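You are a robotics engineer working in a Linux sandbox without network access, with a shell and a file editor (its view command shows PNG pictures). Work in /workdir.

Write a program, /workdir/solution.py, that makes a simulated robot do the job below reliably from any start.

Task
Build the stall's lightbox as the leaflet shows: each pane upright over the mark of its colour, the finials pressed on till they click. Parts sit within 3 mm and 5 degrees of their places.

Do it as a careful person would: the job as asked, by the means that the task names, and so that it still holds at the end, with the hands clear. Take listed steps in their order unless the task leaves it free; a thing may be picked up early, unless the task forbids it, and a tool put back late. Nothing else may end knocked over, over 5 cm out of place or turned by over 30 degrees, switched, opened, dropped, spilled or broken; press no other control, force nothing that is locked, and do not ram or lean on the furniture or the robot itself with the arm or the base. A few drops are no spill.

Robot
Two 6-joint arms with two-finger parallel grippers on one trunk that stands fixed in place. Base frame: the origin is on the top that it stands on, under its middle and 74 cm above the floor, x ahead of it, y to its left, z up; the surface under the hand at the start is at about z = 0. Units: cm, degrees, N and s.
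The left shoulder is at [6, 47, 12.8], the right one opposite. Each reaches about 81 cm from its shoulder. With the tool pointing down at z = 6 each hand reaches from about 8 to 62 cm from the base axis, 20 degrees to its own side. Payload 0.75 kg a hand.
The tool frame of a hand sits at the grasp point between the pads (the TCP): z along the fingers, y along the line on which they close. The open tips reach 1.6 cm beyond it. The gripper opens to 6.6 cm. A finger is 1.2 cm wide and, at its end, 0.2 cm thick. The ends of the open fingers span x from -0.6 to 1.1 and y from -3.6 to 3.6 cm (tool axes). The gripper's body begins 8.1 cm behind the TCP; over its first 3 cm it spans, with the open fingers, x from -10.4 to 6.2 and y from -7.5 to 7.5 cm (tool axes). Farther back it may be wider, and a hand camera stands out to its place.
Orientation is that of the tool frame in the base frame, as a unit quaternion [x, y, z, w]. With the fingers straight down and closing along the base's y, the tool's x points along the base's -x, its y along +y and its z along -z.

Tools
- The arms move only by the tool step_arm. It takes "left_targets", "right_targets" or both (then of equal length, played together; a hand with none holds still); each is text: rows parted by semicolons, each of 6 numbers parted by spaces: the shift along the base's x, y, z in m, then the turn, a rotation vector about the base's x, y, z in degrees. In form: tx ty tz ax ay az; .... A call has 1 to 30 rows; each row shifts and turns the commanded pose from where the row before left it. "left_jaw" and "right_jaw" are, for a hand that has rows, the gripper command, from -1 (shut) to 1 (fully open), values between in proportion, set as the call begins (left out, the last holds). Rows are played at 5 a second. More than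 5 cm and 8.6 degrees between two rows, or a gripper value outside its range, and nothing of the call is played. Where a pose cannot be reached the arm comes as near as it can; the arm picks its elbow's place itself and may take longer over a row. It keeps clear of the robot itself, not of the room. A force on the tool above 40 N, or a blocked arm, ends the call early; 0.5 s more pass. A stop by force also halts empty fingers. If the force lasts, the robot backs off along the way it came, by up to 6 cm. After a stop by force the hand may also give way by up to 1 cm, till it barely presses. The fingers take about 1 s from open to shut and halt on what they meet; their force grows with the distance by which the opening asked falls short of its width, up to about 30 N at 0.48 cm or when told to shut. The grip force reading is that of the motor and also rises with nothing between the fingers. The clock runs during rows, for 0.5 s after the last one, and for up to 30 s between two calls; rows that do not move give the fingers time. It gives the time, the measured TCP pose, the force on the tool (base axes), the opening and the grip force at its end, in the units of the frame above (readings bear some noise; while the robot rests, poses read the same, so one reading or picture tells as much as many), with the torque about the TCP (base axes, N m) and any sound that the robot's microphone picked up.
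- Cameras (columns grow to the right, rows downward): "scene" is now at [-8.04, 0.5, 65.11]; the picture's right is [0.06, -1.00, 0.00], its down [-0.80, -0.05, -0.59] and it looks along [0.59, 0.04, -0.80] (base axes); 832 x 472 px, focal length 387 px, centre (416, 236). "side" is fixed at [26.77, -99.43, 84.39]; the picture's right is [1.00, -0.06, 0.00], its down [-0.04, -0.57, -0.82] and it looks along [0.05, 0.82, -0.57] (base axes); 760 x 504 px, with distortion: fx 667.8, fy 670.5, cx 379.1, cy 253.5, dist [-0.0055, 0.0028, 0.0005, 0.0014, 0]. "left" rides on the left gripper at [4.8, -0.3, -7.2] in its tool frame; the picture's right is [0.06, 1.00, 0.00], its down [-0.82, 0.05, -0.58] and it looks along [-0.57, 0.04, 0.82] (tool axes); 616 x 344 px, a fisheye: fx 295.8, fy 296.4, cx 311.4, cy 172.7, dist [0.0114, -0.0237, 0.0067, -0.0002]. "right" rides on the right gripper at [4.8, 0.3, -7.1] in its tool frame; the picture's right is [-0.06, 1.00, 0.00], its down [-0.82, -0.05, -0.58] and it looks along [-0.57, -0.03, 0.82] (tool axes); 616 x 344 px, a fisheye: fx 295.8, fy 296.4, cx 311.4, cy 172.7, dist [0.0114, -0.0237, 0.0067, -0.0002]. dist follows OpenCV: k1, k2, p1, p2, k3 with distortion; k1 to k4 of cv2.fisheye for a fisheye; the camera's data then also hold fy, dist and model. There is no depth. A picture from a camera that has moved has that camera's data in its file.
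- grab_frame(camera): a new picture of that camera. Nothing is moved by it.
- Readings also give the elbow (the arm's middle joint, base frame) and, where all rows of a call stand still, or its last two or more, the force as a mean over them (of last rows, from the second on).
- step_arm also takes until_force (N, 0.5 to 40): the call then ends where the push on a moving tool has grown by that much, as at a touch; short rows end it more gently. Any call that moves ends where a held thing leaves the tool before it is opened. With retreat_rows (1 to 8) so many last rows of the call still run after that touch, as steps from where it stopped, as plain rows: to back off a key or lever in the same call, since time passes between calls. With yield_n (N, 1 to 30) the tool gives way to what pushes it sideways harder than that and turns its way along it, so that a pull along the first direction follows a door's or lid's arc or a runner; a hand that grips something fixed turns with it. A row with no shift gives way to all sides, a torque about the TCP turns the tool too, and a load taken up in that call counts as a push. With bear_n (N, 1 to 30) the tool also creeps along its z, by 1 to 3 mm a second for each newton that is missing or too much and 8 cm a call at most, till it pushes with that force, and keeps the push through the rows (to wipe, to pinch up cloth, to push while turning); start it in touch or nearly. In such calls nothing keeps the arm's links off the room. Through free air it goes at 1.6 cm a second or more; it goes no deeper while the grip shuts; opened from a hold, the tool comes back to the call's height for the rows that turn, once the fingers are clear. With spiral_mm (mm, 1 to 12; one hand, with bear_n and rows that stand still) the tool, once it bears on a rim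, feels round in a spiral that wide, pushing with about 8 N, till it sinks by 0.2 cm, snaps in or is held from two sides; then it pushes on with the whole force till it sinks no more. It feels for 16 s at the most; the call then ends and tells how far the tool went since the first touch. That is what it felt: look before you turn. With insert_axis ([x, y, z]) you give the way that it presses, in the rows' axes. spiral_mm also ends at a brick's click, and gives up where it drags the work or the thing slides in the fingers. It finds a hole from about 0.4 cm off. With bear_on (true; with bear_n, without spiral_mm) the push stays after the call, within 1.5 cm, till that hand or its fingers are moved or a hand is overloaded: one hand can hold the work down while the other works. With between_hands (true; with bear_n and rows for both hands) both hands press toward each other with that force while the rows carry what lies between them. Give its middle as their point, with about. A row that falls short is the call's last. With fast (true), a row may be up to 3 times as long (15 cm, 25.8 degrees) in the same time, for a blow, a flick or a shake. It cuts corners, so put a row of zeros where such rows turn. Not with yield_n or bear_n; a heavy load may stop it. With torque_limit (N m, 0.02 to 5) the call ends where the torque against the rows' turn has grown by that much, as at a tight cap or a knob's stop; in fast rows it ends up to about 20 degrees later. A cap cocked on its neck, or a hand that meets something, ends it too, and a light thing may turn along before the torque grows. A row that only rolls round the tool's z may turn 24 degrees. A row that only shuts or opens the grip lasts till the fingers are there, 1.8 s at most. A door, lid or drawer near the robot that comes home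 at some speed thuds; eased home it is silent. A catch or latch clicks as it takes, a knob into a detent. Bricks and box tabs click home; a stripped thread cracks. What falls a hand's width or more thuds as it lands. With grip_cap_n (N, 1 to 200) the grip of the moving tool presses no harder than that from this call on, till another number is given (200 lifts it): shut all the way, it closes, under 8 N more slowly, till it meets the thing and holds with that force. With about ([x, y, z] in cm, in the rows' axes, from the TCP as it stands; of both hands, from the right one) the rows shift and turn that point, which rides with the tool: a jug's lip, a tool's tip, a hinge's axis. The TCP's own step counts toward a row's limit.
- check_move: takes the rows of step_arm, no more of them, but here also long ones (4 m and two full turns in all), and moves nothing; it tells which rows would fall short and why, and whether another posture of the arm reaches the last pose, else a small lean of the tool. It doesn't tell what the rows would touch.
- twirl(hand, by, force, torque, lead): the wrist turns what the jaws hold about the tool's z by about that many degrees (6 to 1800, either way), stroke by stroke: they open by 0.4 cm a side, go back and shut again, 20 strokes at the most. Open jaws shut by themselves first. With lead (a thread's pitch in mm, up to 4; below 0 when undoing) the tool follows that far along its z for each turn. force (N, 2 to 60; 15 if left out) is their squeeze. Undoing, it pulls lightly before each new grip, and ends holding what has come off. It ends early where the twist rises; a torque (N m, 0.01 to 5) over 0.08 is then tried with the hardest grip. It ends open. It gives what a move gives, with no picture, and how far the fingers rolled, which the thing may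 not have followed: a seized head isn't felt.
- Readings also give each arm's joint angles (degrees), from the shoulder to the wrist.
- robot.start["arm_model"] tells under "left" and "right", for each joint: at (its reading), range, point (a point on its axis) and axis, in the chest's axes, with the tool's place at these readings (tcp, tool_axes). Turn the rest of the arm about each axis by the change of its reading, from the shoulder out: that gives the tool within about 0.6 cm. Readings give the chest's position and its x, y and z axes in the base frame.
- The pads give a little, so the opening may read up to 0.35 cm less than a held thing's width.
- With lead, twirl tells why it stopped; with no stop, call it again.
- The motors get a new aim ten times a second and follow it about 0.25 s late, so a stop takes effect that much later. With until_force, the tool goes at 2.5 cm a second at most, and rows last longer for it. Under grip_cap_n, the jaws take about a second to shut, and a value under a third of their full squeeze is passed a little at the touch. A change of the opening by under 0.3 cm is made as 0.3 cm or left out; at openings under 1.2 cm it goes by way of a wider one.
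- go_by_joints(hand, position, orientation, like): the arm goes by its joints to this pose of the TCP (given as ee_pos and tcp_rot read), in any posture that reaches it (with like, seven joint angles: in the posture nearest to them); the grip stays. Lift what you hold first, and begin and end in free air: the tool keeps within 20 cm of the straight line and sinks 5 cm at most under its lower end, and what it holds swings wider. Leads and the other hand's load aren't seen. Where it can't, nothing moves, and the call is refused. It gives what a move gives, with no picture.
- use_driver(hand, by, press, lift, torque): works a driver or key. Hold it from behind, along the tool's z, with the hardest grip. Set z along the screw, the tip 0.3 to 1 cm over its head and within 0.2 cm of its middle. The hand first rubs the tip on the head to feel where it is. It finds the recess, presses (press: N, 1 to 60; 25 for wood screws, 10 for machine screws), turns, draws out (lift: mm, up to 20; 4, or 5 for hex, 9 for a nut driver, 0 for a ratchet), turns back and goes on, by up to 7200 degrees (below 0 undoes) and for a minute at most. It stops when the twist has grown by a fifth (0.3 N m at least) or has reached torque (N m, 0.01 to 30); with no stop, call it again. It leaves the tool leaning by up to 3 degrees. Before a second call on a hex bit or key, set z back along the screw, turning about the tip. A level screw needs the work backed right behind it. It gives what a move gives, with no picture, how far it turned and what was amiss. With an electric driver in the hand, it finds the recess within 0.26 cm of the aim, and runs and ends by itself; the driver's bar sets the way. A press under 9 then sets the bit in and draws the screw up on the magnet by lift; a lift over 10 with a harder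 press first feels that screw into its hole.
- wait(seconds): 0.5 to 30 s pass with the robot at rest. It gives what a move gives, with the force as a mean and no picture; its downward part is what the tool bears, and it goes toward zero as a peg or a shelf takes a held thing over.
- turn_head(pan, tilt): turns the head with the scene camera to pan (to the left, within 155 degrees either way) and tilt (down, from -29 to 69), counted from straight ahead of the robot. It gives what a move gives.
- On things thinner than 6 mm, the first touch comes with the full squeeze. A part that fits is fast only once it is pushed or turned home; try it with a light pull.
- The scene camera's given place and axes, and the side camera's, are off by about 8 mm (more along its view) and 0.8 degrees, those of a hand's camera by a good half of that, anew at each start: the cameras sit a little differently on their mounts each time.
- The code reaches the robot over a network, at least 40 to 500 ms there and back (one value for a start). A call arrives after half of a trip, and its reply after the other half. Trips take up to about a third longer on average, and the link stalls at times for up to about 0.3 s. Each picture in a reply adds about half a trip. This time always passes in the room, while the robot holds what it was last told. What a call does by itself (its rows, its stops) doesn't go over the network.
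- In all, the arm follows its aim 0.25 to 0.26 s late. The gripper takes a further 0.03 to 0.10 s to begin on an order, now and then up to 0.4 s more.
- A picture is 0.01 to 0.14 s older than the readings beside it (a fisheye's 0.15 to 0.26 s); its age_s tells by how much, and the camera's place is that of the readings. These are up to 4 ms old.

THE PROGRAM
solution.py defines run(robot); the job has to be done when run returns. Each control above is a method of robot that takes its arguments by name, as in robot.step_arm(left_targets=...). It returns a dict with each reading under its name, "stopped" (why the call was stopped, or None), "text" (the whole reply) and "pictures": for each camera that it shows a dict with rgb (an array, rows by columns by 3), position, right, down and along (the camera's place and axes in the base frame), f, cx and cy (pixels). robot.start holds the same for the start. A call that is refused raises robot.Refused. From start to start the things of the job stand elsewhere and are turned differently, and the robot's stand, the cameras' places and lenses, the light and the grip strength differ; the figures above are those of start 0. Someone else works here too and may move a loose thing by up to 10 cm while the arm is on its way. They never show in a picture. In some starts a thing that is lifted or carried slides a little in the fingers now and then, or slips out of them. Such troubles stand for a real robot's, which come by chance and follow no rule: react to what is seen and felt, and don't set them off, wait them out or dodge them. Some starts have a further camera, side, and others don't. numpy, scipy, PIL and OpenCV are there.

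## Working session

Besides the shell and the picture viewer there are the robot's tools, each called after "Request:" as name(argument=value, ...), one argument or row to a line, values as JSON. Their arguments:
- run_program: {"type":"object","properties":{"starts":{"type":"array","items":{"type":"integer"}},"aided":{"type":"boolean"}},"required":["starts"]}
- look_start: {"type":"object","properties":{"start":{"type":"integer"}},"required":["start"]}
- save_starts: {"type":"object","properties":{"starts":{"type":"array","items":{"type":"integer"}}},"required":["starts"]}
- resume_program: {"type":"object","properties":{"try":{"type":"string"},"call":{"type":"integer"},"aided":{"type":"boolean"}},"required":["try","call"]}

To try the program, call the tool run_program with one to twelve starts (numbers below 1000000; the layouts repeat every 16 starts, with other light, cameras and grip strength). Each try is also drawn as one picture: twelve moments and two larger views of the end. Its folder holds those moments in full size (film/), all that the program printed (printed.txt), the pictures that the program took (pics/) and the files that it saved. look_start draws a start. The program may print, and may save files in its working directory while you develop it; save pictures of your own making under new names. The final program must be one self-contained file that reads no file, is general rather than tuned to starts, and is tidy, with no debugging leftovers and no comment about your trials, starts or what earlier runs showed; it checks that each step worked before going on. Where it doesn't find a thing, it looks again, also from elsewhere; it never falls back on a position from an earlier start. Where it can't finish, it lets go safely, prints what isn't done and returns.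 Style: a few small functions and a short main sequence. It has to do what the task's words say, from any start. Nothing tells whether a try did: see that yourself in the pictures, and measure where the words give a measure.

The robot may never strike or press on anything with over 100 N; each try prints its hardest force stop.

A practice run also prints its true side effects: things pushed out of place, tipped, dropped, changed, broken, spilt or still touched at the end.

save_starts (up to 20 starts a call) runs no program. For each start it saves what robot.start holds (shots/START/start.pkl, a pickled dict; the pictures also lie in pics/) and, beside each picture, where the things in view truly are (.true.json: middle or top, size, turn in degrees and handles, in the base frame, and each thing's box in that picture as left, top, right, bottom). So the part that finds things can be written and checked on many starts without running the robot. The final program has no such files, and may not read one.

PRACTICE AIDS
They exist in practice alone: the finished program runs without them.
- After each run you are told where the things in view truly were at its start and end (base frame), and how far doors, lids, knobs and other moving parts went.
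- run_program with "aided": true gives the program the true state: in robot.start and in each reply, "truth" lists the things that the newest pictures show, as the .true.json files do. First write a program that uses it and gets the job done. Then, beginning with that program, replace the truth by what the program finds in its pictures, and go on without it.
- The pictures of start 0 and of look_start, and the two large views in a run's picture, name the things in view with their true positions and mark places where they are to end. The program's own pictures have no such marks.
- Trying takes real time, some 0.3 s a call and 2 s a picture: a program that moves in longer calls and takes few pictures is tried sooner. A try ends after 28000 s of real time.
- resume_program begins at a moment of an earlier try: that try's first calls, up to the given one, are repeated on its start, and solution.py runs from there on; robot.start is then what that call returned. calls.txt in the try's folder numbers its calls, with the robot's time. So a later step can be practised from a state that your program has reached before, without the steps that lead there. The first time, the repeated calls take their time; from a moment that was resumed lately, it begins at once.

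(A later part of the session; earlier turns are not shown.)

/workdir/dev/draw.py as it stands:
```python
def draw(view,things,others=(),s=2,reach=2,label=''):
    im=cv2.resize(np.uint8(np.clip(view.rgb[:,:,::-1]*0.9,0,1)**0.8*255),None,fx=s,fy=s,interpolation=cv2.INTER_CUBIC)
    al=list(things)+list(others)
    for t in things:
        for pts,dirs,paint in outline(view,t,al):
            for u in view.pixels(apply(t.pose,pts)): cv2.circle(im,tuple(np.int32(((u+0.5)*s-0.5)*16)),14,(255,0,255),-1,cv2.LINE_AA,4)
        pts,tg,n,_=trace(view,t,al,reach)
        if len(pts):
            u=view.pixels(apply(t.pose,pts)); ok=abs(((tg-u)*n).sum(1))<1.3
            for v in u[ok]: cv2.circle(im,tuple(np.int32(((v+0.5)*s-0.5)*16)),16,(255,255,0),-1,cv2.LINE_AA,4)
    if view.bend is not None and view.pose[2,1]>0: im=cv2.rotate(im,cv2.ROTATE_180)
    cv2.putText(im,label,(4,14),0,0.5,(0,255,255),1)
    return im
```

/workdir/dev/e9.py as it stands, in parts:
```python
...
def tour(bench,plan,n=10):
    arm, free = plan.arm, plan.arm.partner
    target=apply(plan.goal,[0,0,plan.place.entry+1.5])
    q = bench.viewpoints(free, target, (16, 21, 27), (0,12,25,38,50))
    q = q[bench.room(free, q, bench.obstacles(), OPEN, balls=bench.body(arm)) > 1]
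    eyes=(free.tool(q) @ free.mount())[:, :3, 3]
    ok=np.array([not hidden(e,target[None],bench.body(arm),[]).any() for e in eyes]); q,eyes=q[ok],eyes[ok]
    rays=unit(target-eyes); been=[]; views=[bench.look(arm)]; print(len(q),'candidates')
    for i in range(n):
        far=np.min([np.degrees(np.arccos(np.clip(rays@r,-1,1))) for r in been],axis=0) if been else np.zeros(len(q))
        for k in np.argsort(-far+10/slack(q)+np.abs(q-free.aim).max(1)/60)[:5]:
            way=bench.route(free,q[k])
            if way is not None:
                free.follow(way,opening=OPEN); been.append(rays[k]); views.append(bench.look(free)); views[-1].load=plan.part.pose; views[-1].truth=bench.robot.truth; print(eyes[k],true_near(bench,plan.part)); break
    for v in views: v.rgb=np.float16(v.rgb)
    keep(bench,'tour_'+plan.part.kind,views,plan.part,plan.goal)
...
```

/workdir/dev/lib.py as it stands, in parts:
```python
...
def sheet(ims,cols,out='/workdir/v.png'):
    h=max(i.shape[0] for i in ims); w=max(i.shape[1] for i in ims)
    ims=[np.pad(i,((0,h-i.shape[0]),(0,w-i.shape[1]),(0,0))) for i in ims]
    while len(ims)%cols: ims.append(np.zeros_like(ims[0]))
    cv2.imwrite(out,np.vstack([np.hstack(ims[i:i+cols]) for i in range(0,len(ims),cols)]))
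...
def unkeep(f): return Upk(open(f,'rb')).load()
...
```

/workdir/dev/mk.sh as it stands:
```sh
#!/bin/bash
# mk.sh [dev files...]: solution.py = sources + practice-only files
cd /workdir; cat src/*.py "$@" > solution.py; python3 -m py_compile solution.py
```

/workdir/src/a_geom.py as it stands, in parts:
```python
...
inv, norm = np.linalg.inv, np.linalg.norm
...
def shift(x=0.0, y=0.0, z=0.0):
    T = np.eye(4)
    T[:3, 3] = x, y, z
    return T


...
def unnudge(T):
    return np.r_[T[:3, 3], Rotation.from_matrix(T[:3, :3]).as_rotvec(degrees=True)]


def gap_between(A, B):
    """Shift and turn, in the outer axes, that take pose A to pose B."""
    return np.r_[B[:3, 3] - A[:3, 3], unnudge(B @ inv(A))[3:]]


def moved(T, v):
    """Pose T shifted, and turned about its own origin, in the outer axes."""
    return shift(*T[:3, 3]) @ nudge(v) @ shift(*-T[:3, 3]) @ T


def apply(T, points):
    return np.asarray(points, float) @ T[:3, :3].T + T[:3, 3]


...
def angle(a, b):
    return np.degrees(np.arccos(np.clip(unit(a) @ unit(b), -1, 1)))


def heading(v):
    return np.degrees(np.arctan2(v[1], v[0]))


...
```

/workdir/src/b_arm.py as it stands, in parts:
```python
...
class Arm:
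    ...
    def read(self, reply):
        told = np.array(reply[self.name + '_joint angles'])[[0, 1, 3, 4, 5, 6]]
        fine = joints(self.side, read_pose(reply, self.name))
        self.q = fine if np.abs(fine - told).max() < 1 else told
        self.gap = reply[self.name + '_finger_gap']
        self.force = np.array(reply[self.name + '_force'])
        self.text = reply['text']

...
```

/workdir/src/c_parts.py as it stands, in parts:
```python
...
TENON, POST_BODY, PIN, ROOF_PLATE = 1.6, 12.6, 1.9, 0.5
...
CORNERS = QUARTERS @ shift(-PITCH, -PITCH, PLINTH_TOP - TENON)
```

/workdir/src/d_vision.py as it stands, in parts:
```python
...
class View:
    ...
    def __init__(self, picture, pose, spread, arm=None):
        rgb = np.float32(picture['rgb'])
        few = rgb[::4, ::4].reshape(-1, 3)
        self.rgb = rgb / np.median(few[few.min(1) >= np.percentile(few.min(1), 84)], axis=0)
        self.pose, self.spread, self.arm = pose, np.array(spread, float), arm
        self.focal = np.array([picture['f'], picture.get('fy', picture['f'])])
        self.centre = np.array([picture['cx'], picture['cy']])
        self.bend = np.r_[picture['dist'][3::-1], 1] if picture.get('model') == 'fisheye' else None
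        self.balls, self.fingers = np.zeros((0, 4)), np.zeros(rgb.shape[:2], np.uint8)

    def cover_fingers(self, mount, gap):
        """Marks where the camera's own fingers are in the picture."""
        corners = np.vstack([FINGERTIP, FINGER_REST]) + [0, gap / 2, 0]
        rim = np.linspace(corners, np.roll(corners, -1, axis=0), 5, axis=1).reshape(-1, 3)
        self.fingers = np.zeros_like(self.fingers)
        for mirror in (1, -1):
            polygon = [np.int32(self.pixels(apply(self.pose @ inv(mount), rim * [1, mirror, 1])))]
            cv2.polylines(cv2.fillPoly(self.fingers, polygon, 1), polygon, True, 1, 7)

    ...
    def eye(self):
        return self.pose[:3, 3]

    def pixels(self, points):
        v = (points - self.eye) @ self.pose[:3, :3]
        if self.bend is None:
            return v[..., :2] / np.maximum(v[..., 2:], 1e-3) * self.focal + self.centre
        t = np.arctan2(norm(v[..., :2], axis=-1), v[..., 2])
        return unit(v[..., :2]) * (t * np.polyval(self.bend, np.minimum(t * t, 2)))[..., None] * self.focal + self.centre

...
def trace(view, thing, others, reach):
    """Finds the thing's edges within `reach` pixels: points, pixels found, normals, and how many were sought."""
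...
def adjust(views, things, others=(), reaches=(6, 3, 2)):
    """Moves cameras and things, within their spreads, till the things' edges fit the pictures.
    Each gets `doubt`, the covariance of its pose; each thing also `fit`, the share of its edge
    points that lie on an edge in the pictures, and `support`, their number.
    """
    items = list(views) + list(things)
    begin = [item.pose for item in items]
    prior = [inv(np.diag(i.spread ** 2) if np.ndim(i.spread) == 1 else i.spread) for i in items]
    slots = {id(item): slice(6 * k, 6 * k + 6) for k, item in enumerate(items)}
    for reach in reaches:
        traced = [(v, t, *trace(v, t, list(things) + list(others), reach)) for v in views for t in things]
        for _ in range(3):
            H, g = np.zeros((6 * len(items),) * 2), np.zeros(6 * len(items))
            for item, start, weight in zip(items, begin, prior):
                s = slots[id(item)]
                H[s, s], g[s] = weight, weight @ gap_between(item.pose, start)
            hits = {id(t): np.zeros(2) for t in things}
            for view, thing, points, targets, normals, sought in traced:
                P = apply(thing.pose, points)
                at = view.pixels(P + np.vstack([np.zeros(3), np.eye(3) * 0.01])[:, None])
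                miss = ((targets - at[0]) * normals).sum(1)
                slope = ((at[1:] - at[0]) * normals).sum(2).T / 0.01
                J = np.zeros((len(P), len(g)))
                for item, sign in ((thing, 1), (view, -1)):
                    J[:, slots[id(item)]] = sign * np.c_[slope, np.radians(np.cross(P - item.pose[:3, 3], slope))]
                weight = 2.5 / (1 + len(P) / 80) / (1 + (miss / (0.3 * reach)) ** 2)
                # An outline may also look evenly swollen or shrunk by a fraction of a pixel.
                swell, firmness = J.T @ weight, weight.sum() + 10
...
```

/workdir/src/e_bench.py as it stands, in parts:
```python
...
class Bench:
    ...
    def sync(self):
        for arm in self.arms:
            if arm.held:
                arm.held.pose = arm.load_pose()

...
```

Request:
resume_program(
  try="014_start0",
  call=536,
  aided=true,
)

```text
start 0: the program ran to its end; ended at 985 s after 34 calls; force stops 0; side effects: sl roof is still touched; picture: runs/016_start0/film.png
truly, at the start (base frame, cm): green lightbox pane middle [46.5, -30.5, 7.1], turned -90.0 degrees; orange lightbox pane middle [35.0, -30.5, 7.1], turned -90.0 degrees; yellow lightbox pane middle [35.0, -17.0, 7.1], turned -90.0 degrees; pink lightbox pane middle [46.5, -17.0, 7.1], turned -90.0 degrees; grooved post middle [45.3, 35.0, 9.0], turned -180.0 degrees; grooved post middle [45.3, 29.0, 9.0], turned 90.0 degrees; grooved post middle [45.3, 23.0, 9.0], turned -180.0 degrees; grooved post middle [45.3, 17.0, 9.0], turned 90.0 degrees; battery candle middle [24.9, -13.4, 4.2], turned -102.0 degrees; lightbox roof middle [32.4, 33.0, 3.5], turned 78.0 degrees; brass finial middle [30.4, -8.9, 1.6], turned 132.0 degrees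; brass finial middle [22.4, 9.6, 1.6], turned 58.0 degrees; brass finial middle [28.8, -21.8, 1.6], turned 16.0 degrees; brass finial middle [30.0, -27.1, 1.6], turned -136.0 degrees; lightbox plinth middle [36.8, 2.0, 2.8], turned -90.0 degrees; lightbox board middle [36.8, 2.0, 1.5], turned -90.0 degrees
truly, at the end (base frame, cm): green lightbox pane middle [30.8, 2.0, 10.0], turned -90.0 degrees; orange lightbox pane middle [36.8, -4.0, 10.0], turned 179.0 degrees; yellow lightbox pane middle [42.5, 2.2, 11.0], turned -92.0 degrees; pink lightbox pane middle [36.5, 7.5, 11.5], turned 179.0 degrees; grooved post middle [30.8, 7.5, 10.3], turned -90.0 degrees; grooved post middle [30.9, -3.9, 10.3], turned 0.0 degrees; grooved post middle [42.3, -4.0, 10.3], turned 90.0 degrees; grooved post middle [42.8, 8.1, 10.3], turned 180.0 degrees; battery candle middle [36.8, 2.1, 7.2], turned -31.0 degrees; lightbox roof middle [36.4, 2.4, 22.8], turned -180.0 degrees; brass finial middle [30.4, -9.0, 1.6], turned 132.0 degrees; brass finial middle [22.4, 9.6, 1.6], turned 58.0 degrees; brass finial middle [28.8, -21.8, 1.6], turned 16.0 degrees; brass finial middle [30.0, -27.1, 1.6], turned -136.0 degrees; lightbox plinth middle [36.8, 2.0, 2.8], turned -90.0 degrees; lightbox board middle [36.8, 2.0, 1.5], turned -90.0 degrees
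JOB 9 roof None left cost 1.5 z 5.1 tilt -20 az -30 early 0 t=0
 [74] #538 pick roof true [-4.4 31.   3.5] yaw 78 tilt 0 | est-true [ 0.03 -0.39  0.09] yaw 77.6 tilt 0.3 fit 0.93/125 moved [ 0.03  0.02  0.09  0.24  0.12 -0.38]
584 candidates
[ -9.95 -22.35  31.31] roof true [-0.2  0.3 22.3] yaw -180 tilt 1 | est-true [ 0.36 -0.16  0.09] yaw 179.9 tilt 0.4
[-19.54   6.35  24.27] roof true [-0.2  0.3 22.3] yaw -180 tilt 1 | est-true [ 0.31 -0.12  0.14] yaw 179.9 tilt 0.4
[ 15.61 -14.05  19.9 ] roof true [-0.3  0.4 22.5] yaw -180 tilt 1 | est-true [ 0.32 -0.23  0.07] yaw 179.9 tilt 0.2
[  7.93 -10.92  35.99] roof true [-0.3  0.4 22.5] yaw -180 tilt 1 | est-true [ 0.31 -0.24  0.16] yaw 179.9 tilt 0.2
[-16.51  -5.36  40.58] roof true [-0.3  0.4 22.6] yaw -180 tilt 1 | est-true [ 0.28 -0.23  0.1 ] yaw 179.9 tilt 0.2
[-18.19 -10.5   19.9 ] roof true [-0.4  0.4 22.6] yaw -180 tilt 1 | est-true [ 0.37 -0.22  0.16] yaw 179.9 tilt 0.2
[  4.27 -20.09  24.27] roof true [-0.4  0.4 22.7] yaw -180 tilt 1 | est-true [ 0.36 -0.22  0.11] yaw 179.9 tilt 0.3
[ -4.37 -20.54  19.9 ] roof true [-0.4  0.4 22.7] yaw -180 tilt 1 | est-true [ 0.35 -0.22  0.12] yaw 179.9 tilt 0.3
[ -3.61 -16.98  40.58] roof true [-0.4  0.4 22.7] yaw -180 tilt 1 | est-true [ 0.34 -0.22  0.15] yaw 179.9 tilt 0.3
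[-14.42  -1.52  26.66] roof true [-0.4  0.4 22.8] yaw -180 tilt 1 | est-true [ 0.29 -0.21  0.09] yaw 179.9 tilt 0.3
```

```bash
cd /workdir; sed -i 's/been.append(rays\[k\]); views.append(bench.look(free));/been.append(rays[k]); views.append(bench.look(free)); views[-1].load=plan.part.pose; views[-1].truth=bench.robot.truth;/' dev/e9.py; sed "s/KFILE/k009_job6_c282.pkl/; s/2.8 if/2.4 if/" dev/e9.py > /tmp/e9.py; dev/mk.sh dev/draw.py dev/dbg.py dev/e7.py /tmp/e9.py; ls runs/016_start0
```

```text
calls.txt
film
film.png
k013_job9_c536.pkl
k014_tour_roof_c570.pkl
pics
printed.txt
s074_roof.jpg
solution.py
v074_roof.pkl
```

Request:
resume_program(
  try="014_start0",
  call=282,
  aided=true,
)

```text
start 0: the program ran to its end; ended at 627 s after 37 calls; force stops 0; side effects: sl pane green is still touched; picture: runs/017_start0/film.png
truly, at the start (base frame, cm): green lightbox pane middle [46.5, -30.5, 7.1], turned -90.0 degrees; orange lightbox pane middle [35.0, -30.5, 7.1], turned -90.0 degrees; yellow lightbox pane middle [35.0, -17.0, 7.1], turned -90.0 degrees; pink lightbox pane middle [46.5, -17.0, 7.1], turned -90.0 degrees; grooved post middle [45.3, 35.0, 9.0], turned -180.0 degrees; grooved post middle [45.3, 29.0, 9.0], turned 90.0 degrees; grooved post middle [45.3, 23.0, 9.0], turned -180.0 degrees; grooved post middle [45.3, 17.0, 9.0], turned 90.0 degrees; battery candle middle [24.9, -13.4, 4.2], turned -102.0 degrees; lightbox roof middle [32.4, 33.0, 3.5], turned 78.0 degrees; brass finial middle [30.4, -8.9, 1.6], turned 132.0 degrees; brass finial middle [22.4, 9.6, 1.6], turned 58.0 degrees; brass finial middle [28.8, -21.8, 1.6], turned 16.0 degrees; brass finial middle [30.0, -27.1, 1.6], turned -136.0 degrees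; lightbox plinth middle [36.8, 2.0, 2.8], turned -90.0 degrees; lightbox board middle [36.8, 2.0, 1.5], turned -90.0 degrees
truly, at the end (base frame, cm): green lightbox pane middle [31.1, 2.2, 25.3], turned -90.0 degrees; orange lightbox pane middle [36.7, -3.4, 10.1], turned 180.0 degrees; yellow lightbox pane middle [35.0, -17.0, 7.1], turned -90.0 degrees; pink lightbox pane middle [46.5, -17.0, 7.1], turned -90.0 degrees; grooved post middle [31.3, 7.5, 10.3], turned -90.0 degrees; grooved post middle [31.3, -3.5, 10.3], turned 1.0 degrees; grooved post middle [42.3, -3.5, 10.3], turned 89.0 degrees; grooved post middle [42.3, 7.5, 10.3], turned 178.0 degrees; battery candle middle [36.8, 2.1, 7.2], turned -31.0 degrees; lightbox roof middle [32.4, 33.0, 3.5], turned 78.0 degrees; brass finial middle [30.4, -8.9, 1.6], turned 132.0 degrees; brass finial middle [22.4, 9.6, 1.6], turned 58.0 degrees; brass finial middle [28.8, -21.8, 1.6], turned 16.0 degrees; brass finial middle [30.0, -27.1, 1.6], turned -136.0 degrees; lightbox plinth middle [36.8, 2.0, 2.8], turned -90.0 degrees; lightbox board middle [36.8, 2.0, 1.5], turned -90.0 degrees
JOB 6 pane green right cost 2.1 z 11.6 tilt -30 az 90 early 0 t=0
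 [41] #284 pick green pane true [  9.7 -32.5   7.1] yaw -90 tilt 2 | est-true [0.36 0.04 0.01] yaw -0.1 tilt 0.1 fit 0.99/78 moved [-0.03  0.05  0.01  0.12 -0.06 -0.07]
767 candidates
[-9.87 20.81 34.62] green pane true [-5.4  0.3 24.7] yaw -90 tilt 1 | est-true [ 0.02 -0.18  0.09] yaw -0.1 tilt 0.4
[-17.34 -10.71  18.  ] green pane true [-5.5  0.2 24.9] yaw -90 tilt 0 | est-true [ 0.03 -0.11 -0.02] yaw -0.1 tilt 0.3
[17.93 13.5  18.  ] green pane true [-5.6  0.2 25. ] yaw -90 tilt 0 | est-true [ 0.07 -0.13  0.05] yaw -0.1 tilt 0.2
[-20.67   4.94  18.  ] green pane true [-5.6  0.2 25.1] yaw -90 tilt 0 | est-true [ 0.05 -0.17  0.05] yaw -0.1 tilt 0.1
[-15.68  -1.08  30.26] green pane true [-5.6  0.2 25.2] yaw -90 tilt 0 | est-true [-0.01 -0.16  0.01] yaw -0.1 tilt 0.2
[ 6.24  6.75 34.09] green pane true [-5.6  0.2 25.2] yaw -90 tilt 0 | est-true [-0.02 -0.17  0.11] yaw -0.1 tilt 0.2
[-1.08 20.54 18.  ] green pane true [-5.7  0.2 25.3] yaw -90 tilt 0 | est-true [ 0.07 -0.15  0.02] yaw -0.1 tilt 0.3
[-13.99  19.18  18.  ] green pane true [-5.7  0.2 25.3] yaw -90 tilt 0 | est-true [ 0.07 -0.18  0.01] yaw -0.1 tilt 0.2
[-23.63  16.37  29.41] green pane true [-5.7  0.2 25.3] yaw -90 tilt 0 | est-true [ 0.06 -0.18  0.03] yaw -0.1 tilt 0.2
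[ 8.93 19.8  29.41] green pane true [-5.7  0.2 25.3] yaw -90 tilt 0 | est-true [ 0.05 -0.18  0.05] yaw -0.1 tilt 0.2
```

```bash
cd /workdir; python3 - <<'E'
p='src/d_vision.py'; s=open(p).read()
s=s.replace("""        self.balls, self.fingers = np.zeros((0, 4)), np.zeros(rgb.shape[:2], np.uint8)

""","""        self.balls, self.fingers = np.zeros((0, 4)), np.zeros(rgb.shape[:2], np.uint8)
        self.carried = {}

    def of(self, thing):
        \"\"\"This view, its camera moved along with a thing that has been carried on since.\"\"\"
        view = copy.copy(self)
        view.pose = self.carried.get(thing, np.eye(4)) @ self.pose
        return view

""")
s=s.replace("*trace(v, t, list(things)","*trace(v.of(t), t, list(things)")
s=s.replace("at = view.pixels(P + np.vstack","at = view.of(thing).pixels(P + np.vstack")
open(p,'w').write(s)
p='dev/draw.py'; s=open(p).read()
s=s.replace("""    for t in things:
""","""    v0=view
    for t in things:
        view=v0.of(t)
""")
open(p,'w').write(s)
E
cat > dev/t22.py <<'E'
exec(open('/workdir/dev/lib.py').read())
CZ={'post':8.05,'pane':6.25,'roof':2.7,'finial':1.3,'candle':3.35}
def load(f,drift=None):
    b,tr,C,(vs,part,goal)=unkeep(f); b.sync()
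    for i,v in enumerate(vs):
        v.rgb=np.float32(v.rgb); v.carried={}; v.pose0=v.pose
        if hasattr(v,'load'): v.carried={part:part.pose@inv(v.load)}
        elif drift is not None and i: v.carried={part:shift(*(drift[-1]-drift[i-1]))}
    t=min([t for t in tr if part.kind in t['name']],key=lambda t:norm(np.array(t['centre'])-[C[0],C[1],0]-apply(part.pose,[0,0,CZ[part.kind]])))
    part.pose0=part.pose
    for p in b.posts.values(): p.pose0=p.pose
    return b,vs,part,np.array(t['centre'])-[C[0],C[1],0],tr,C
def fit(b,vs,part,lean=0.7,reaches=(8,4,2)):
    posts=[p for p in b.posts.values() if p is not part]
    for v in vs: v.pose=v.pose0
    for k,p in b.posts.items(): p.pose=CORNERS[k] if lean<1 else p.pose0; p.spread=np.r_[0.05,0.05,0.03,lean,lean,1]
    part.pose=part.pose0; part.spread=np.r_[0.3,0.3,0.2,2,2,2]
    adjust(vs,[b.plinth,part]+posts,b.parts,reaches)
    return [b.plinth,part]+posts
def residuals(b,vs,thing,key):
    R=collections.defaultdict(list)
    for i,v in enumerate(vs):
        w=v.of(thing); pts,tg,n,_=trace(w,thing,[b.plinth]+b.parts,5)
        P=apply(thing.pose,pts); m=((tg-w.pixels(P))*n).sum(1)*norm(P-w.eye,axis=1)/296
        for p,x in zip(pts,m): R[key(p)].append((i,x))
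    for k,L in sorted(R.items()):
        L=np.array(L); print('  %-14s n %4d median %+.3f by view'%(k,len(L),np.median(L[:,1])),' '.join('%+.2f'%np.median(L[L[:,0]==i,1]) if (L[:,0]==i).sum()>2 else '  .  ' for i in range(len(vs))))
if __name__=='__main__':
    b,vs,part,c,tr,C=load(glob.glob('runs/017_start0/k*tour*')[0]); vs=vs[1:]
    th=fit(b,vs,part); print('all: est-true',apply(part.pose,[0,0,6.25])-c,unnudge(part.pose)[3:],part.fit)
    for v in vs: print(v.eye,gap_between(v.pose0,v.pose))
    for k,p in b.posts.items(): print(k,gap_between(CORNERS[k],p.pose))
    residuals(b,vs,part,lambda p:'bottom' if p[2]<0.01 else 'top' if p[2]>12.49 else 'side%+d'%np.sign(p[1]))
    for p in b.posts.values(): residuals(b,vs,p,lambda p:'tip' if p[2]>16.05 else 'pin' if p[2]>14.25 else 'shoulder' if p[2]>14.19 else 'foot' if p[2]<1.65 else 'side')
    sheet([draw(v,th,b.parts,s=1) for v in vs],3)
E
python3 dev/t22.py
```

```text
all: est-true [ 0.13 -0.1   0.06] [ 0.07  0.32 -0.39] 0.9314928425357873
[-9.89 21.01 34.5 ] [ 0.12  0.    0.06 -0.02  0.35 -0.12]
[-17.73 -10.69  17.71] [-0.15  0.08 -0.08  0.28 -0.36 -0.18]
[17.76 13.15 17.96] [-0.13  0.   -0.06  0.29  0.19 -0.13]
[-20.43   5.3   18.41] [-0.2  -0.08  0.08  0.05 -0.18  0.03]
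[-15.14  -1.85  29.39] [-0.18 -0.06 -0.06  0.4  -0.2   0.08]
[ 6.57  6.76 34.52] [-0.02 -0.01  0.01  0.28  0.1   0.01]
[-0.8  20.53 18.39] [-0.06  0.15  0.01  0.27  0.4  -0.1 ]
[-13.97  19.13  18.7 ] [-0.11  0.05 -0.07 -0.15  0.2  -0.12]
[-23.62  16.63  28.95] [-0.09 -0.01  0.19 -0.16 -0.04 -0.02]
[ 8.83 19.52 29.59] [ 0.02  0.06 -0.01  0.18  0.24  0.01]
1 [-0.   -0.03 -0.01  0.12  0.23 -1.11]
2 [ 0.02  0.02 -0.02  0.08  0.25 -0.95]
0 [-0.02 -0.05 -0.03  0.    0.14  1.04]
3 [-0.06  0.02 -0.02  0.08  0.2   0.84]
  bottom         n  257 median -0.013 by view -0.06 +0.00 -0.01 -0.00 -0.01 -0.06 -0.01 +0.01 -0.03 -0.02
  side+1         n  338 median +0.001 by view +0.00 +0.01 -0.01 +0.01 -0.01 -0.01 +0.01 +0.01 -0.01 -0.01
  side-1         n  257 median +0.003 by view +0.02 +0.01 +0.01 +0.01 -0.01 -0.00 +0.01 +0.01 +0.01 -0.00
  top            n   88 median -0.034 by view -0.05 -0.02 -0.03 -0.00   .   -0.04 -0.01   .   -0.04 -0.06
  foot           n    6 median +0.042 by view   .     .     .     .     .     .     .     .     .   +0.02
  pin            n   45 median +0.029 by view +0.05 +0.03   .   +0.06   .   +0.00   .   -0.10   .   +0.01
  shoulder       n   35 median +0.004 by view +0.04   .     .   +0.02   .   +0.01   .   -0.02   .   -0.03
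  side           n  128 median -0.004 by view +0.02   .     .   -0.00   .   +0.00   .   -0.00 -0.01 -0.02
  tip            n    5 median -0.207 by view   .     .     .     .     .     .     .     .     .     .  
  foot           n   21 median +0.023 by view +0.04   .   -0.01   .   -0.01   .     .     .   +0.04   .  
  pin            n   49 median +0.019 by view   .   -0.03 +0.03   .     .     .     .   -0.00 +0.02 +0.01
  shoulder       n   33 median -0.015 by view   .   -0.01 -0.00   .     .   -0.01   .   -0.01 -0.02 -0.02
  side           n  228 median -0.009 by view +0.01 -0.01 -0.01 -0.01 -0.01   .     .   -0.01 +0.00 -0.20
  tip            n    8 median -0.034 by view   .     .     .     .     .     .     .     .     .     .  
  foot           n   27 median +0.003 by view -0.04   .     .     .   +0.02 +0.00 +0.00   .   -0.00 -0.02
  pin            n   75 median +0.013 by view   .   +0.02 +0.02 +0.00 -0.03 +0.05 -0.02 +0.00 -0.00 +0.01
  shoulder       n   53 median +0.006 by view   .   +0.01 +0.04 -0.03 -0.03 +0.04 -0.08 -0.05 +0.04 +0.06
  side           n  252 median -0.006 by view -0.04 -0.00 +0.00 -0.01 -0.01 -0.37 +0.01 -0.02 +0.02 +0.00
  tip            n   12 median -0.186 by view   .     .     .     .     .     .     .     .     .     .  
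  foot           n   33 median +0.019 by view +0.01 +0.04   .     .   -0.02 +0.05 +0.02   .   +0.02 +0.04
  pin            n   96 median +0.023 by view -0.00 +0.02 +0.01 +0.03 +0.02 +0.02 +0.03 +0.00 +0.00 +0.05
  shoulder       n   66 median -0.044 by view -0.03 -0.01 -0.05 -0.17 -0.04 -0.04 -0.06 +0.03 +0.01 +0.03
  side           n  431 median -0.008 by view -0.22 -0.01 -0.02 +0.00 -0.02 -0.01 -0.00 -0.00 -0.00 -0.01
  tip            n   16 median -0.238 by view   .     .     .   -0.25   .     .     .     .     .     .  
```

View /workdir/v.png

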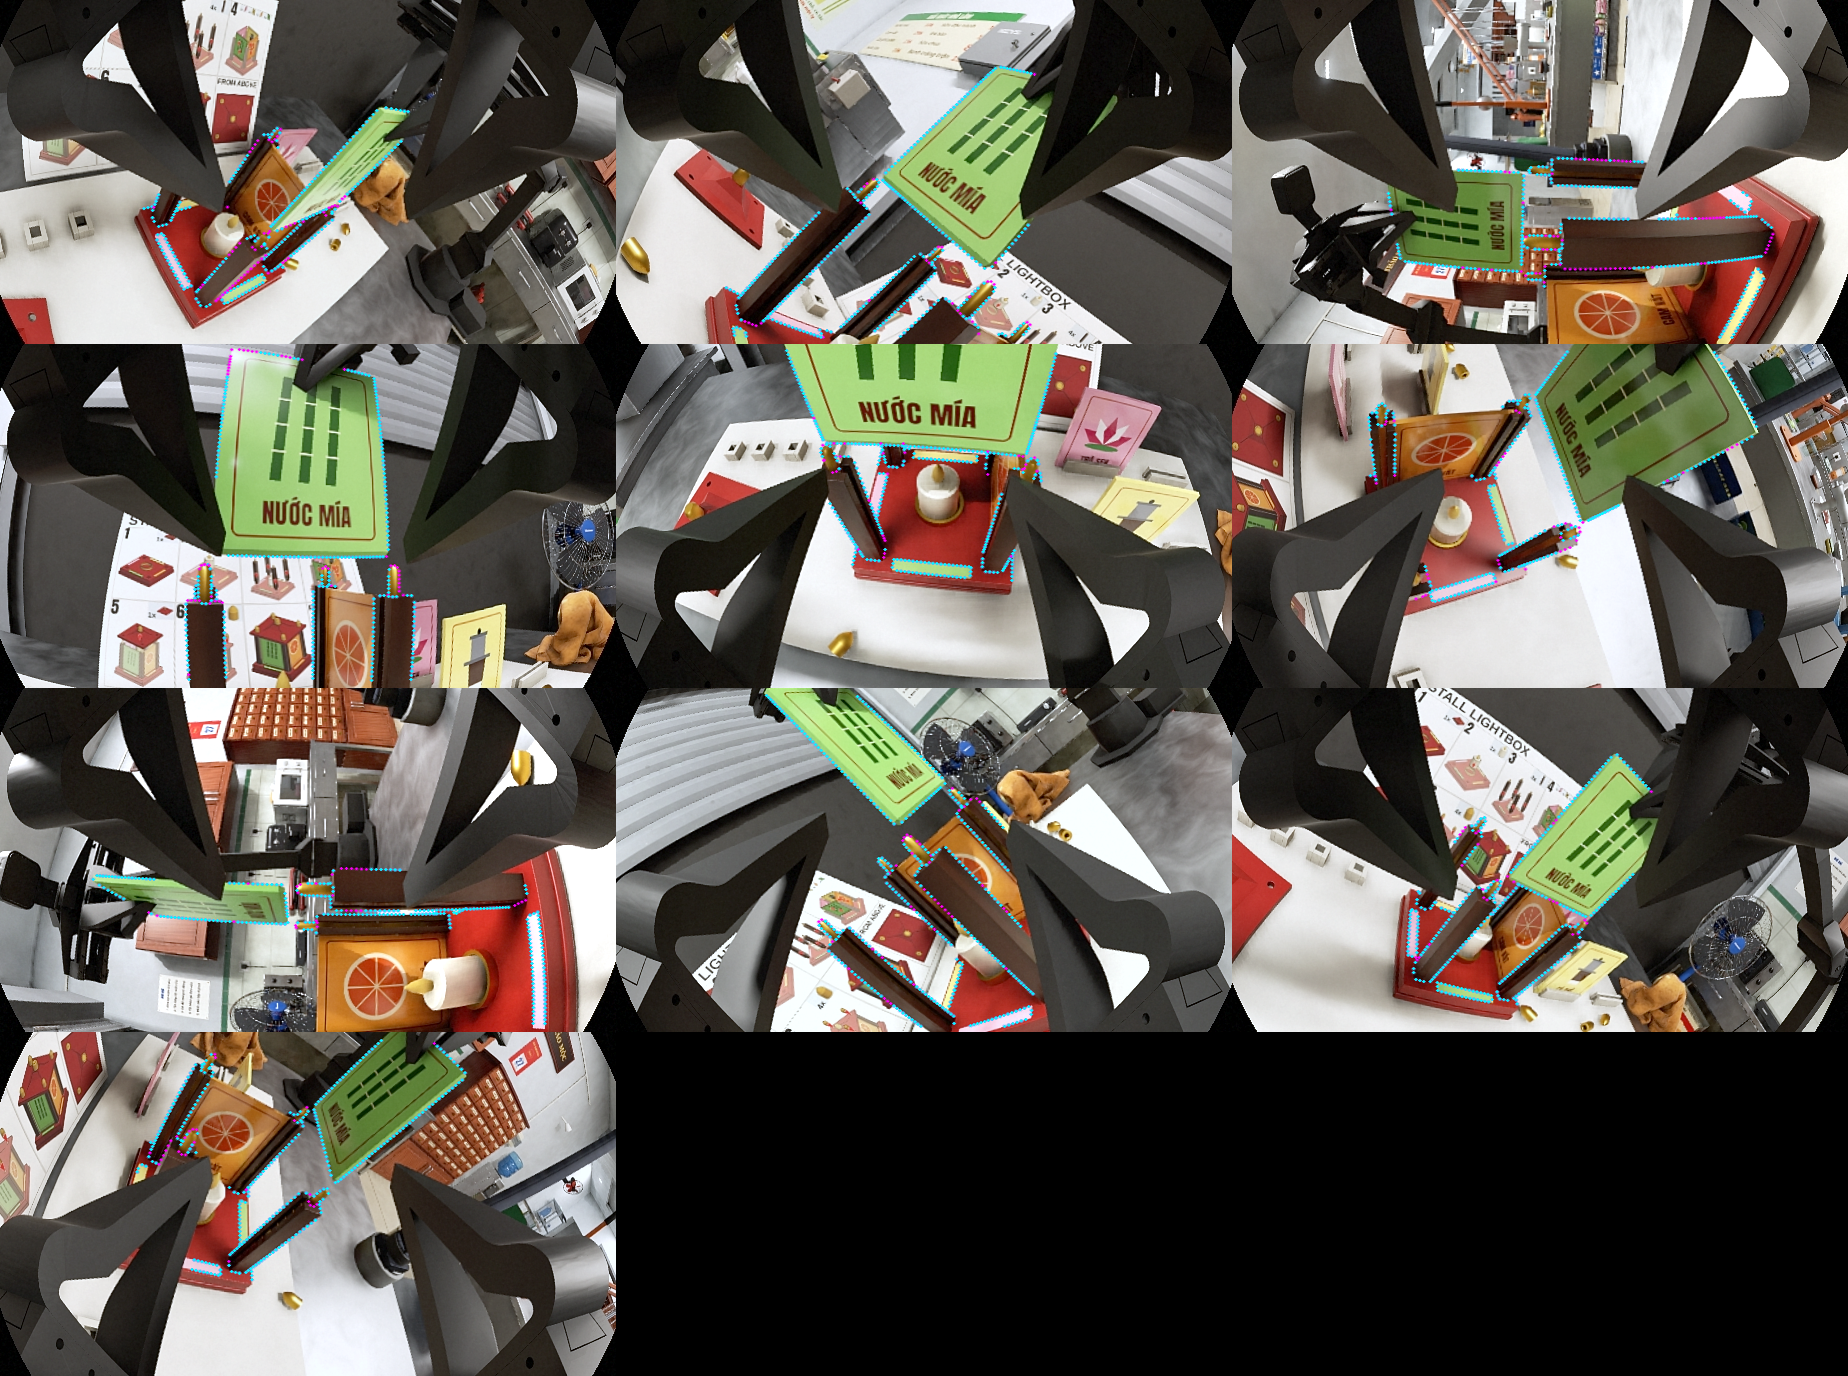

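```bash
cd /workdir; cat > dev/t23.py <<'E'
exec(open('/workdir/dev/t22.py').read().split("if __name__")[0])
b,vs,part,c,tr,C=load(glob.glob('runs/017_start0/k*tour*')[0]); vs=vs[1:]
def rel():
    P=apply(part.pose,[[0,-5,0],[0,5,0]]); T=[apply(b.posts[k].pose,[0,0,14.2]) for k in (0,3)]
    d=P-T; return np.r_[d[:,0],d[:,1].mean(),d[:,2].mean(),unnudge(part.pose)[3:5]]
fit(b,vs,part); ref=rel(); true=part.pose; rng=np.random.default_rng(0)
tgt=np.array([-5.45,0,18])
az=lambda v:'%4.0f/%2.0f/%2.0f'%(heading(tgt-v.eye),90-angle(v.eye-tgt,Z),norm(v.eye-tgt))
def trial(sub):
    part.pose0=moved(true,rng.normal(0,1,6)*[.2,.2,.1,1,1,1]); fit(b,sub,part); return rel()-ref
for v in vs: print(az(v),trial([v]),trial([v]))
out=[]
for a,e in itertools.combinations(vs,2):
    r=trial([a,e]); out.append((min(angle(tgt-a.eye,tgt-e.eye),180-angle(tgt-a.eye,tgt-e.eye)),az(a),az(e),r))
for o in sorted(out,key=lambda o:o[0]): print('%3.0f'%o[0],*o[1:])
E
python3 dev/t23.py
```

```text
 -78/38/27 [-0.01 -0.06 -0.23 -0.14 -0.69 -0.45] [-0.01 -0.06 -0.2  -0.14 -0.95 -0.55]
  41/-1/16 [-0.18 -0.06 -0.06  0.01 -0.25  0.17] [-0.04  0.02  0.02  0.02 -0.11  0.07]
-150/-0/27 [ 0.12  0.04 -0.01 -0.05 -0.15 -0.76] [-0.04 -0.14 -0.08 -0.03 -0.19 -0.29]
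 -19/ 1/16 [0.01 0.01 0.01 0.03 0.36 0.  ] [ 0.03  0.08 -0.    0.04  0.29  0.04]
  11/49/15 [ 0.12  0.06  0.02 -0.03 -0.05  0.21] [ 0.11  0.05  0.01 -0.03 -0.    0.17]
-151/50/22 [-0.14 -0.42 -0.06 -0.17 -0.29  1.42] [-0.11 -0.42 -0.05 -0.17 -0.47  1.42]
-103/ 1/21 [ 0.03 -0.    0.01  0.08  0.03 -0.1 ] [ 0.05  0.03  0.13  0.06  0.15 -0.19]
 -66/ 2/21 [-0.06 -0.15  0.22 -0.04 -0.   -0.06] [-0.09 -0.18  0.28 -0.05 -0.08 -0.04]
 -42/24/27 [ 0.18  0.28 -0.22 -0.12  0.21  0.14] [ 0.18  0.25 -0.2  -0.09  0.12 -0.  ]
-126/26/27 [-0.15 -0.15 -0.17 -0.13 -0.22  0.22] [-0.09 -0.09 -0.12 -0.09 -0.18  0.36]
 11   41/-1/16 -150/-0/27 [-0.02 -0.05 -0.02 -0.01 -0.18  0.04]
 28   41/-1/16 -126/26/27 [-0.01 -0.02 -0.01 -0.   -0.08  0.22]
 31 -151/50/21 -126/26/27 [-0.08 -0.11 -0.06 -0.1  -0.21  0.63]
 32  -20/ 2/16  -43/24/27 [ 0.02 -0.   -0.    0.02  0.26 -0.02]
 32  -66/ 2/21  -42/24/27 [ 0.03  0.03 -0.06 -0.04  0.02  0.01]
 33  -78/37/27  -43/24/27 [-0.04  0.03 -0.02 -0.06 -0.11 -0.27]
 33 -103/ 1/21 -126/26/27 [ 0.   -0.01 -0.02 -0.    0.04 -0.01]
 35 -150/ 0/27 -126/26/27 [-0.05 -0.07 -0.05 -0.07 -0.2   0.13]
 37   41/-1/16 -103/ 1/21 [ 0.02 -0.    0.02  0.04 -0.22  0.01]
 37 -103/ 1/21  -66/ 2/21 [ 0.02 -0.01  0.   -0.   -0.1   0.01]
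 37  -78/37/27  -66/ 2/21 [-0.02  0.06 -0.06 -0.08 -0.29 -0.2 ]
 43  -78/37/27 -126/26/27 [-0.04 -0.07 -0.08 -0.1   0.17 -0.23]
 43  -78/38/27 -103/ 1/21 [-0.02  0.02 -0.05  0.01 -0.15 -0.24]
 47  -19/ 2/16  -66/ 2/21 [ 0.03 -0.03 -0.   -0.01  0.23  0.07]
 48 -150/-0/27 -102/ 1/21 [-0.   -0.02 -0.04 -0.02 -0.11 -0.15]
 48   10/49/15  -43/24/27 [ 0.04  0.02 -0.01  0.02 -0.01  0.15]
 49 -150/-0/27  -20/ 1/16 [-0.01  0.12  0.01 -0.    0.12 -0.36]
 50 -150/ 0/27 -150/50/21 [-0.09 -0.27 -0.05 -0.1  -0.3   1.07]
 51   41/-1/16 -151/50/22 [-0.02 -0.1  -0.03 -0.   -0.11  0.43]
 52 -150/-0/27   10/49/15 [ 0.1   0.04  0.   -0.02 -0.1  -0.2 ]
 52  -78/37/27 -151/50/21 [-0.05 -0.18 -0.05 -0.13 -0.06 -0.21]
 54  -20/ 2/16   10/49/15 [0.04 0.02 0.   0.02 0.04 0.02]
 57   41/-1/16   10/49/15 [ 0.03  0.01  0.03  0.02 -0.16  0.08]
 61   41/-1/16  -20/ 2/16 [-0.03  0.02  0.02  0.03  0.07  0.06]
 62  -77/36/27   11/50/15 [-0.21 -0.27  0.12 -0.4   0.07 -0.57]
 62 -103/ 1/21  -42/24/27 [ 0.    0.01  0.    0.03 -0.08 -0.13]
 62  -66/ 2/21 -126/26/27 [ 0.   -0.02 -0.01 -0.05  0.06 -0.02]
 64 -151/50/22 -103/ 1/21 [ 0.01 -0.04 -0.01 -0.   -0.15  0.06]
 64  -78/38/27  -20/ 2/16 [-0.06 -0.12  0.04  0.01  0.26 -0.15]
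 66  -20/ 2/16 -151/50/22 [-0.02 -0.2  -0.    0.01  0.13  0.32]
 67  -78/38/27   41/-1/16 [-0.04 -0.03 -0.03  0.01 -0.21 -0.12]
 73   41/-1/16  -66/ 2/21 [ 0.02 -0.02  0.   -0.01 -0.13  0.04]
 74 -150/ 0/27  -42/24/27 [ 0.02  0.08 -0.03 -0.05 -0.04 -0.39]
 75  -42/24/27 -126/26/27 [-0.02  0.   -0.02 -0.04  0.11  0.04]
 76  -19/ 2/16 -126/26/27 [ 0.    0.04  0.01 -0.    0.26 -0.04]
 76  -78/37/27 -150/ 0/27 [-0.03 -0.01 -0.05 -0.06 -0.21 -0.42]
 76   10/49/15 -103/ 1/21 [ 0.05 -0.    0.01  0.04 -0.    0.08]
 79   10/49/15 -151/50/21 [ 0.02 -0.01  0.    0.02 -0.16  0.78]
 80   10/49/15  -66/ 2/21 [ 0.04 -0.01 -0.   -0.   -0.02  0.08]
 83 -151/50/21  -42/24/27 [-0.03 -0.03 -0.02 -0.04  0.07  0.65]
 83  -19/ 2/16 -103/ 1/21 [ 0.01  0.02  0.01  0.03  0.25 -0.04]
 84 -150/-0/27  -66/ 2/21 [ 0.01 -0.   -0.01 -0.05 -0.14 -0.12]
 84   10/49/15 -126/26/27 [ 0.06  0.03  0.02 -0.01 -0.08  0.24]
 85   41/-1/16  -43/24/27 [-0.11  0.01  0.06  0.01 -0.04  0.03]
 85 -151/50/22  -66/ 2/21 [ 0.   -0.02  0.   -0.02 -0.13  0.1 ]
```

```bash
cd /workdir; cat > dev/t24.py <<'E'
exec(open('/workdir/dev/t22.py').read().split("if __name__")[0])
D=np.array([[-.2,.3,22.3],[-.22,.33,22.35],[-.27,.37,22.47],[-.3,.4,22.53],[-.33,.4,22.58],[-.36,.4,22.63],[-.38,.4,22.67],[-.39,.4,22.71],[-.4,.4,22.74],[-.41,.4,22.77]])
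b,vs,part,c,tr,C=load(glob.glob('runs/016_start0/k*tour*')[0],D); own=vs[0]; vs=vs[1:]
th=fit(b,vs,part,2); print('all: est-true',apply(part.pose,[0,0,2.7])-c,unnudge(part.pose)[3:],part.fit)
residuals(b,vs,part,lambda p:('plate %.1f'%p[2] if p[2]<0.01 or p[2]>ROOF_PLATE-0.01 else 'plate side') if p[2]<1 else 'knob %.1f'%(round(p[2]*2)/2))
ims=[]
for v in vs+[own]:
    u=v.of(part).pixels(apply(part.pose,[0,0,2])); im=draw(v,[part],b.parts,s=2)
    if v.pose[2,1]>0: u=np.array(v.rgb.shape[1::-1])-u
    ims.append(cv2.getRectSubPix(im,(600,440),tuple(u*2)))
sheet(ims,3)
E
python3 dev/t24.py
```

```text
all: est-true [ 0.07 -0.19  0.01] [   0.41    1.11 -179.75] 0.6366666666666667
  knob 3.0       n   15 median +0.173 by view   .   +0.17   .     .     .     .   +0.14   .     .     .  
  knob 3.5       n    4 median +0.117 by view   .     .     .     .     .     .     .     .     .     .  
  knob 4.0       n    5 median +0.095 by view   .     .     .     .     .     .     .     .     .     .  
  knob 4.5       n    4 median +0.095 by view   .     .     .     .     .     .     .     .     .     .  
  knob 5.0       n    4 median -0.033 by view   .     .     .     .     .     .     .     .     .     .  
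  knob 5.5       n   13 median -0.147 by view   .     .     .   -0.11   .     .     .     .     .     .  
  plate 0.0      n  542 median +0.026 by view +0.04 +0.04 -0.07 -0.02 +0.09 +0.06 +0.04 +0.13 -0.02 -0.00
  plate 0.5      n  465 median +0.014 by view +0.04 +0.07 -0.02 +0.02 +0.00 +0.11 +0.16 +0.11 -0.02 +0.00
  plate side     n   16 median +0.012 by view   .     .     .     .     .     .   +0.01 +0.03   .     .  
```

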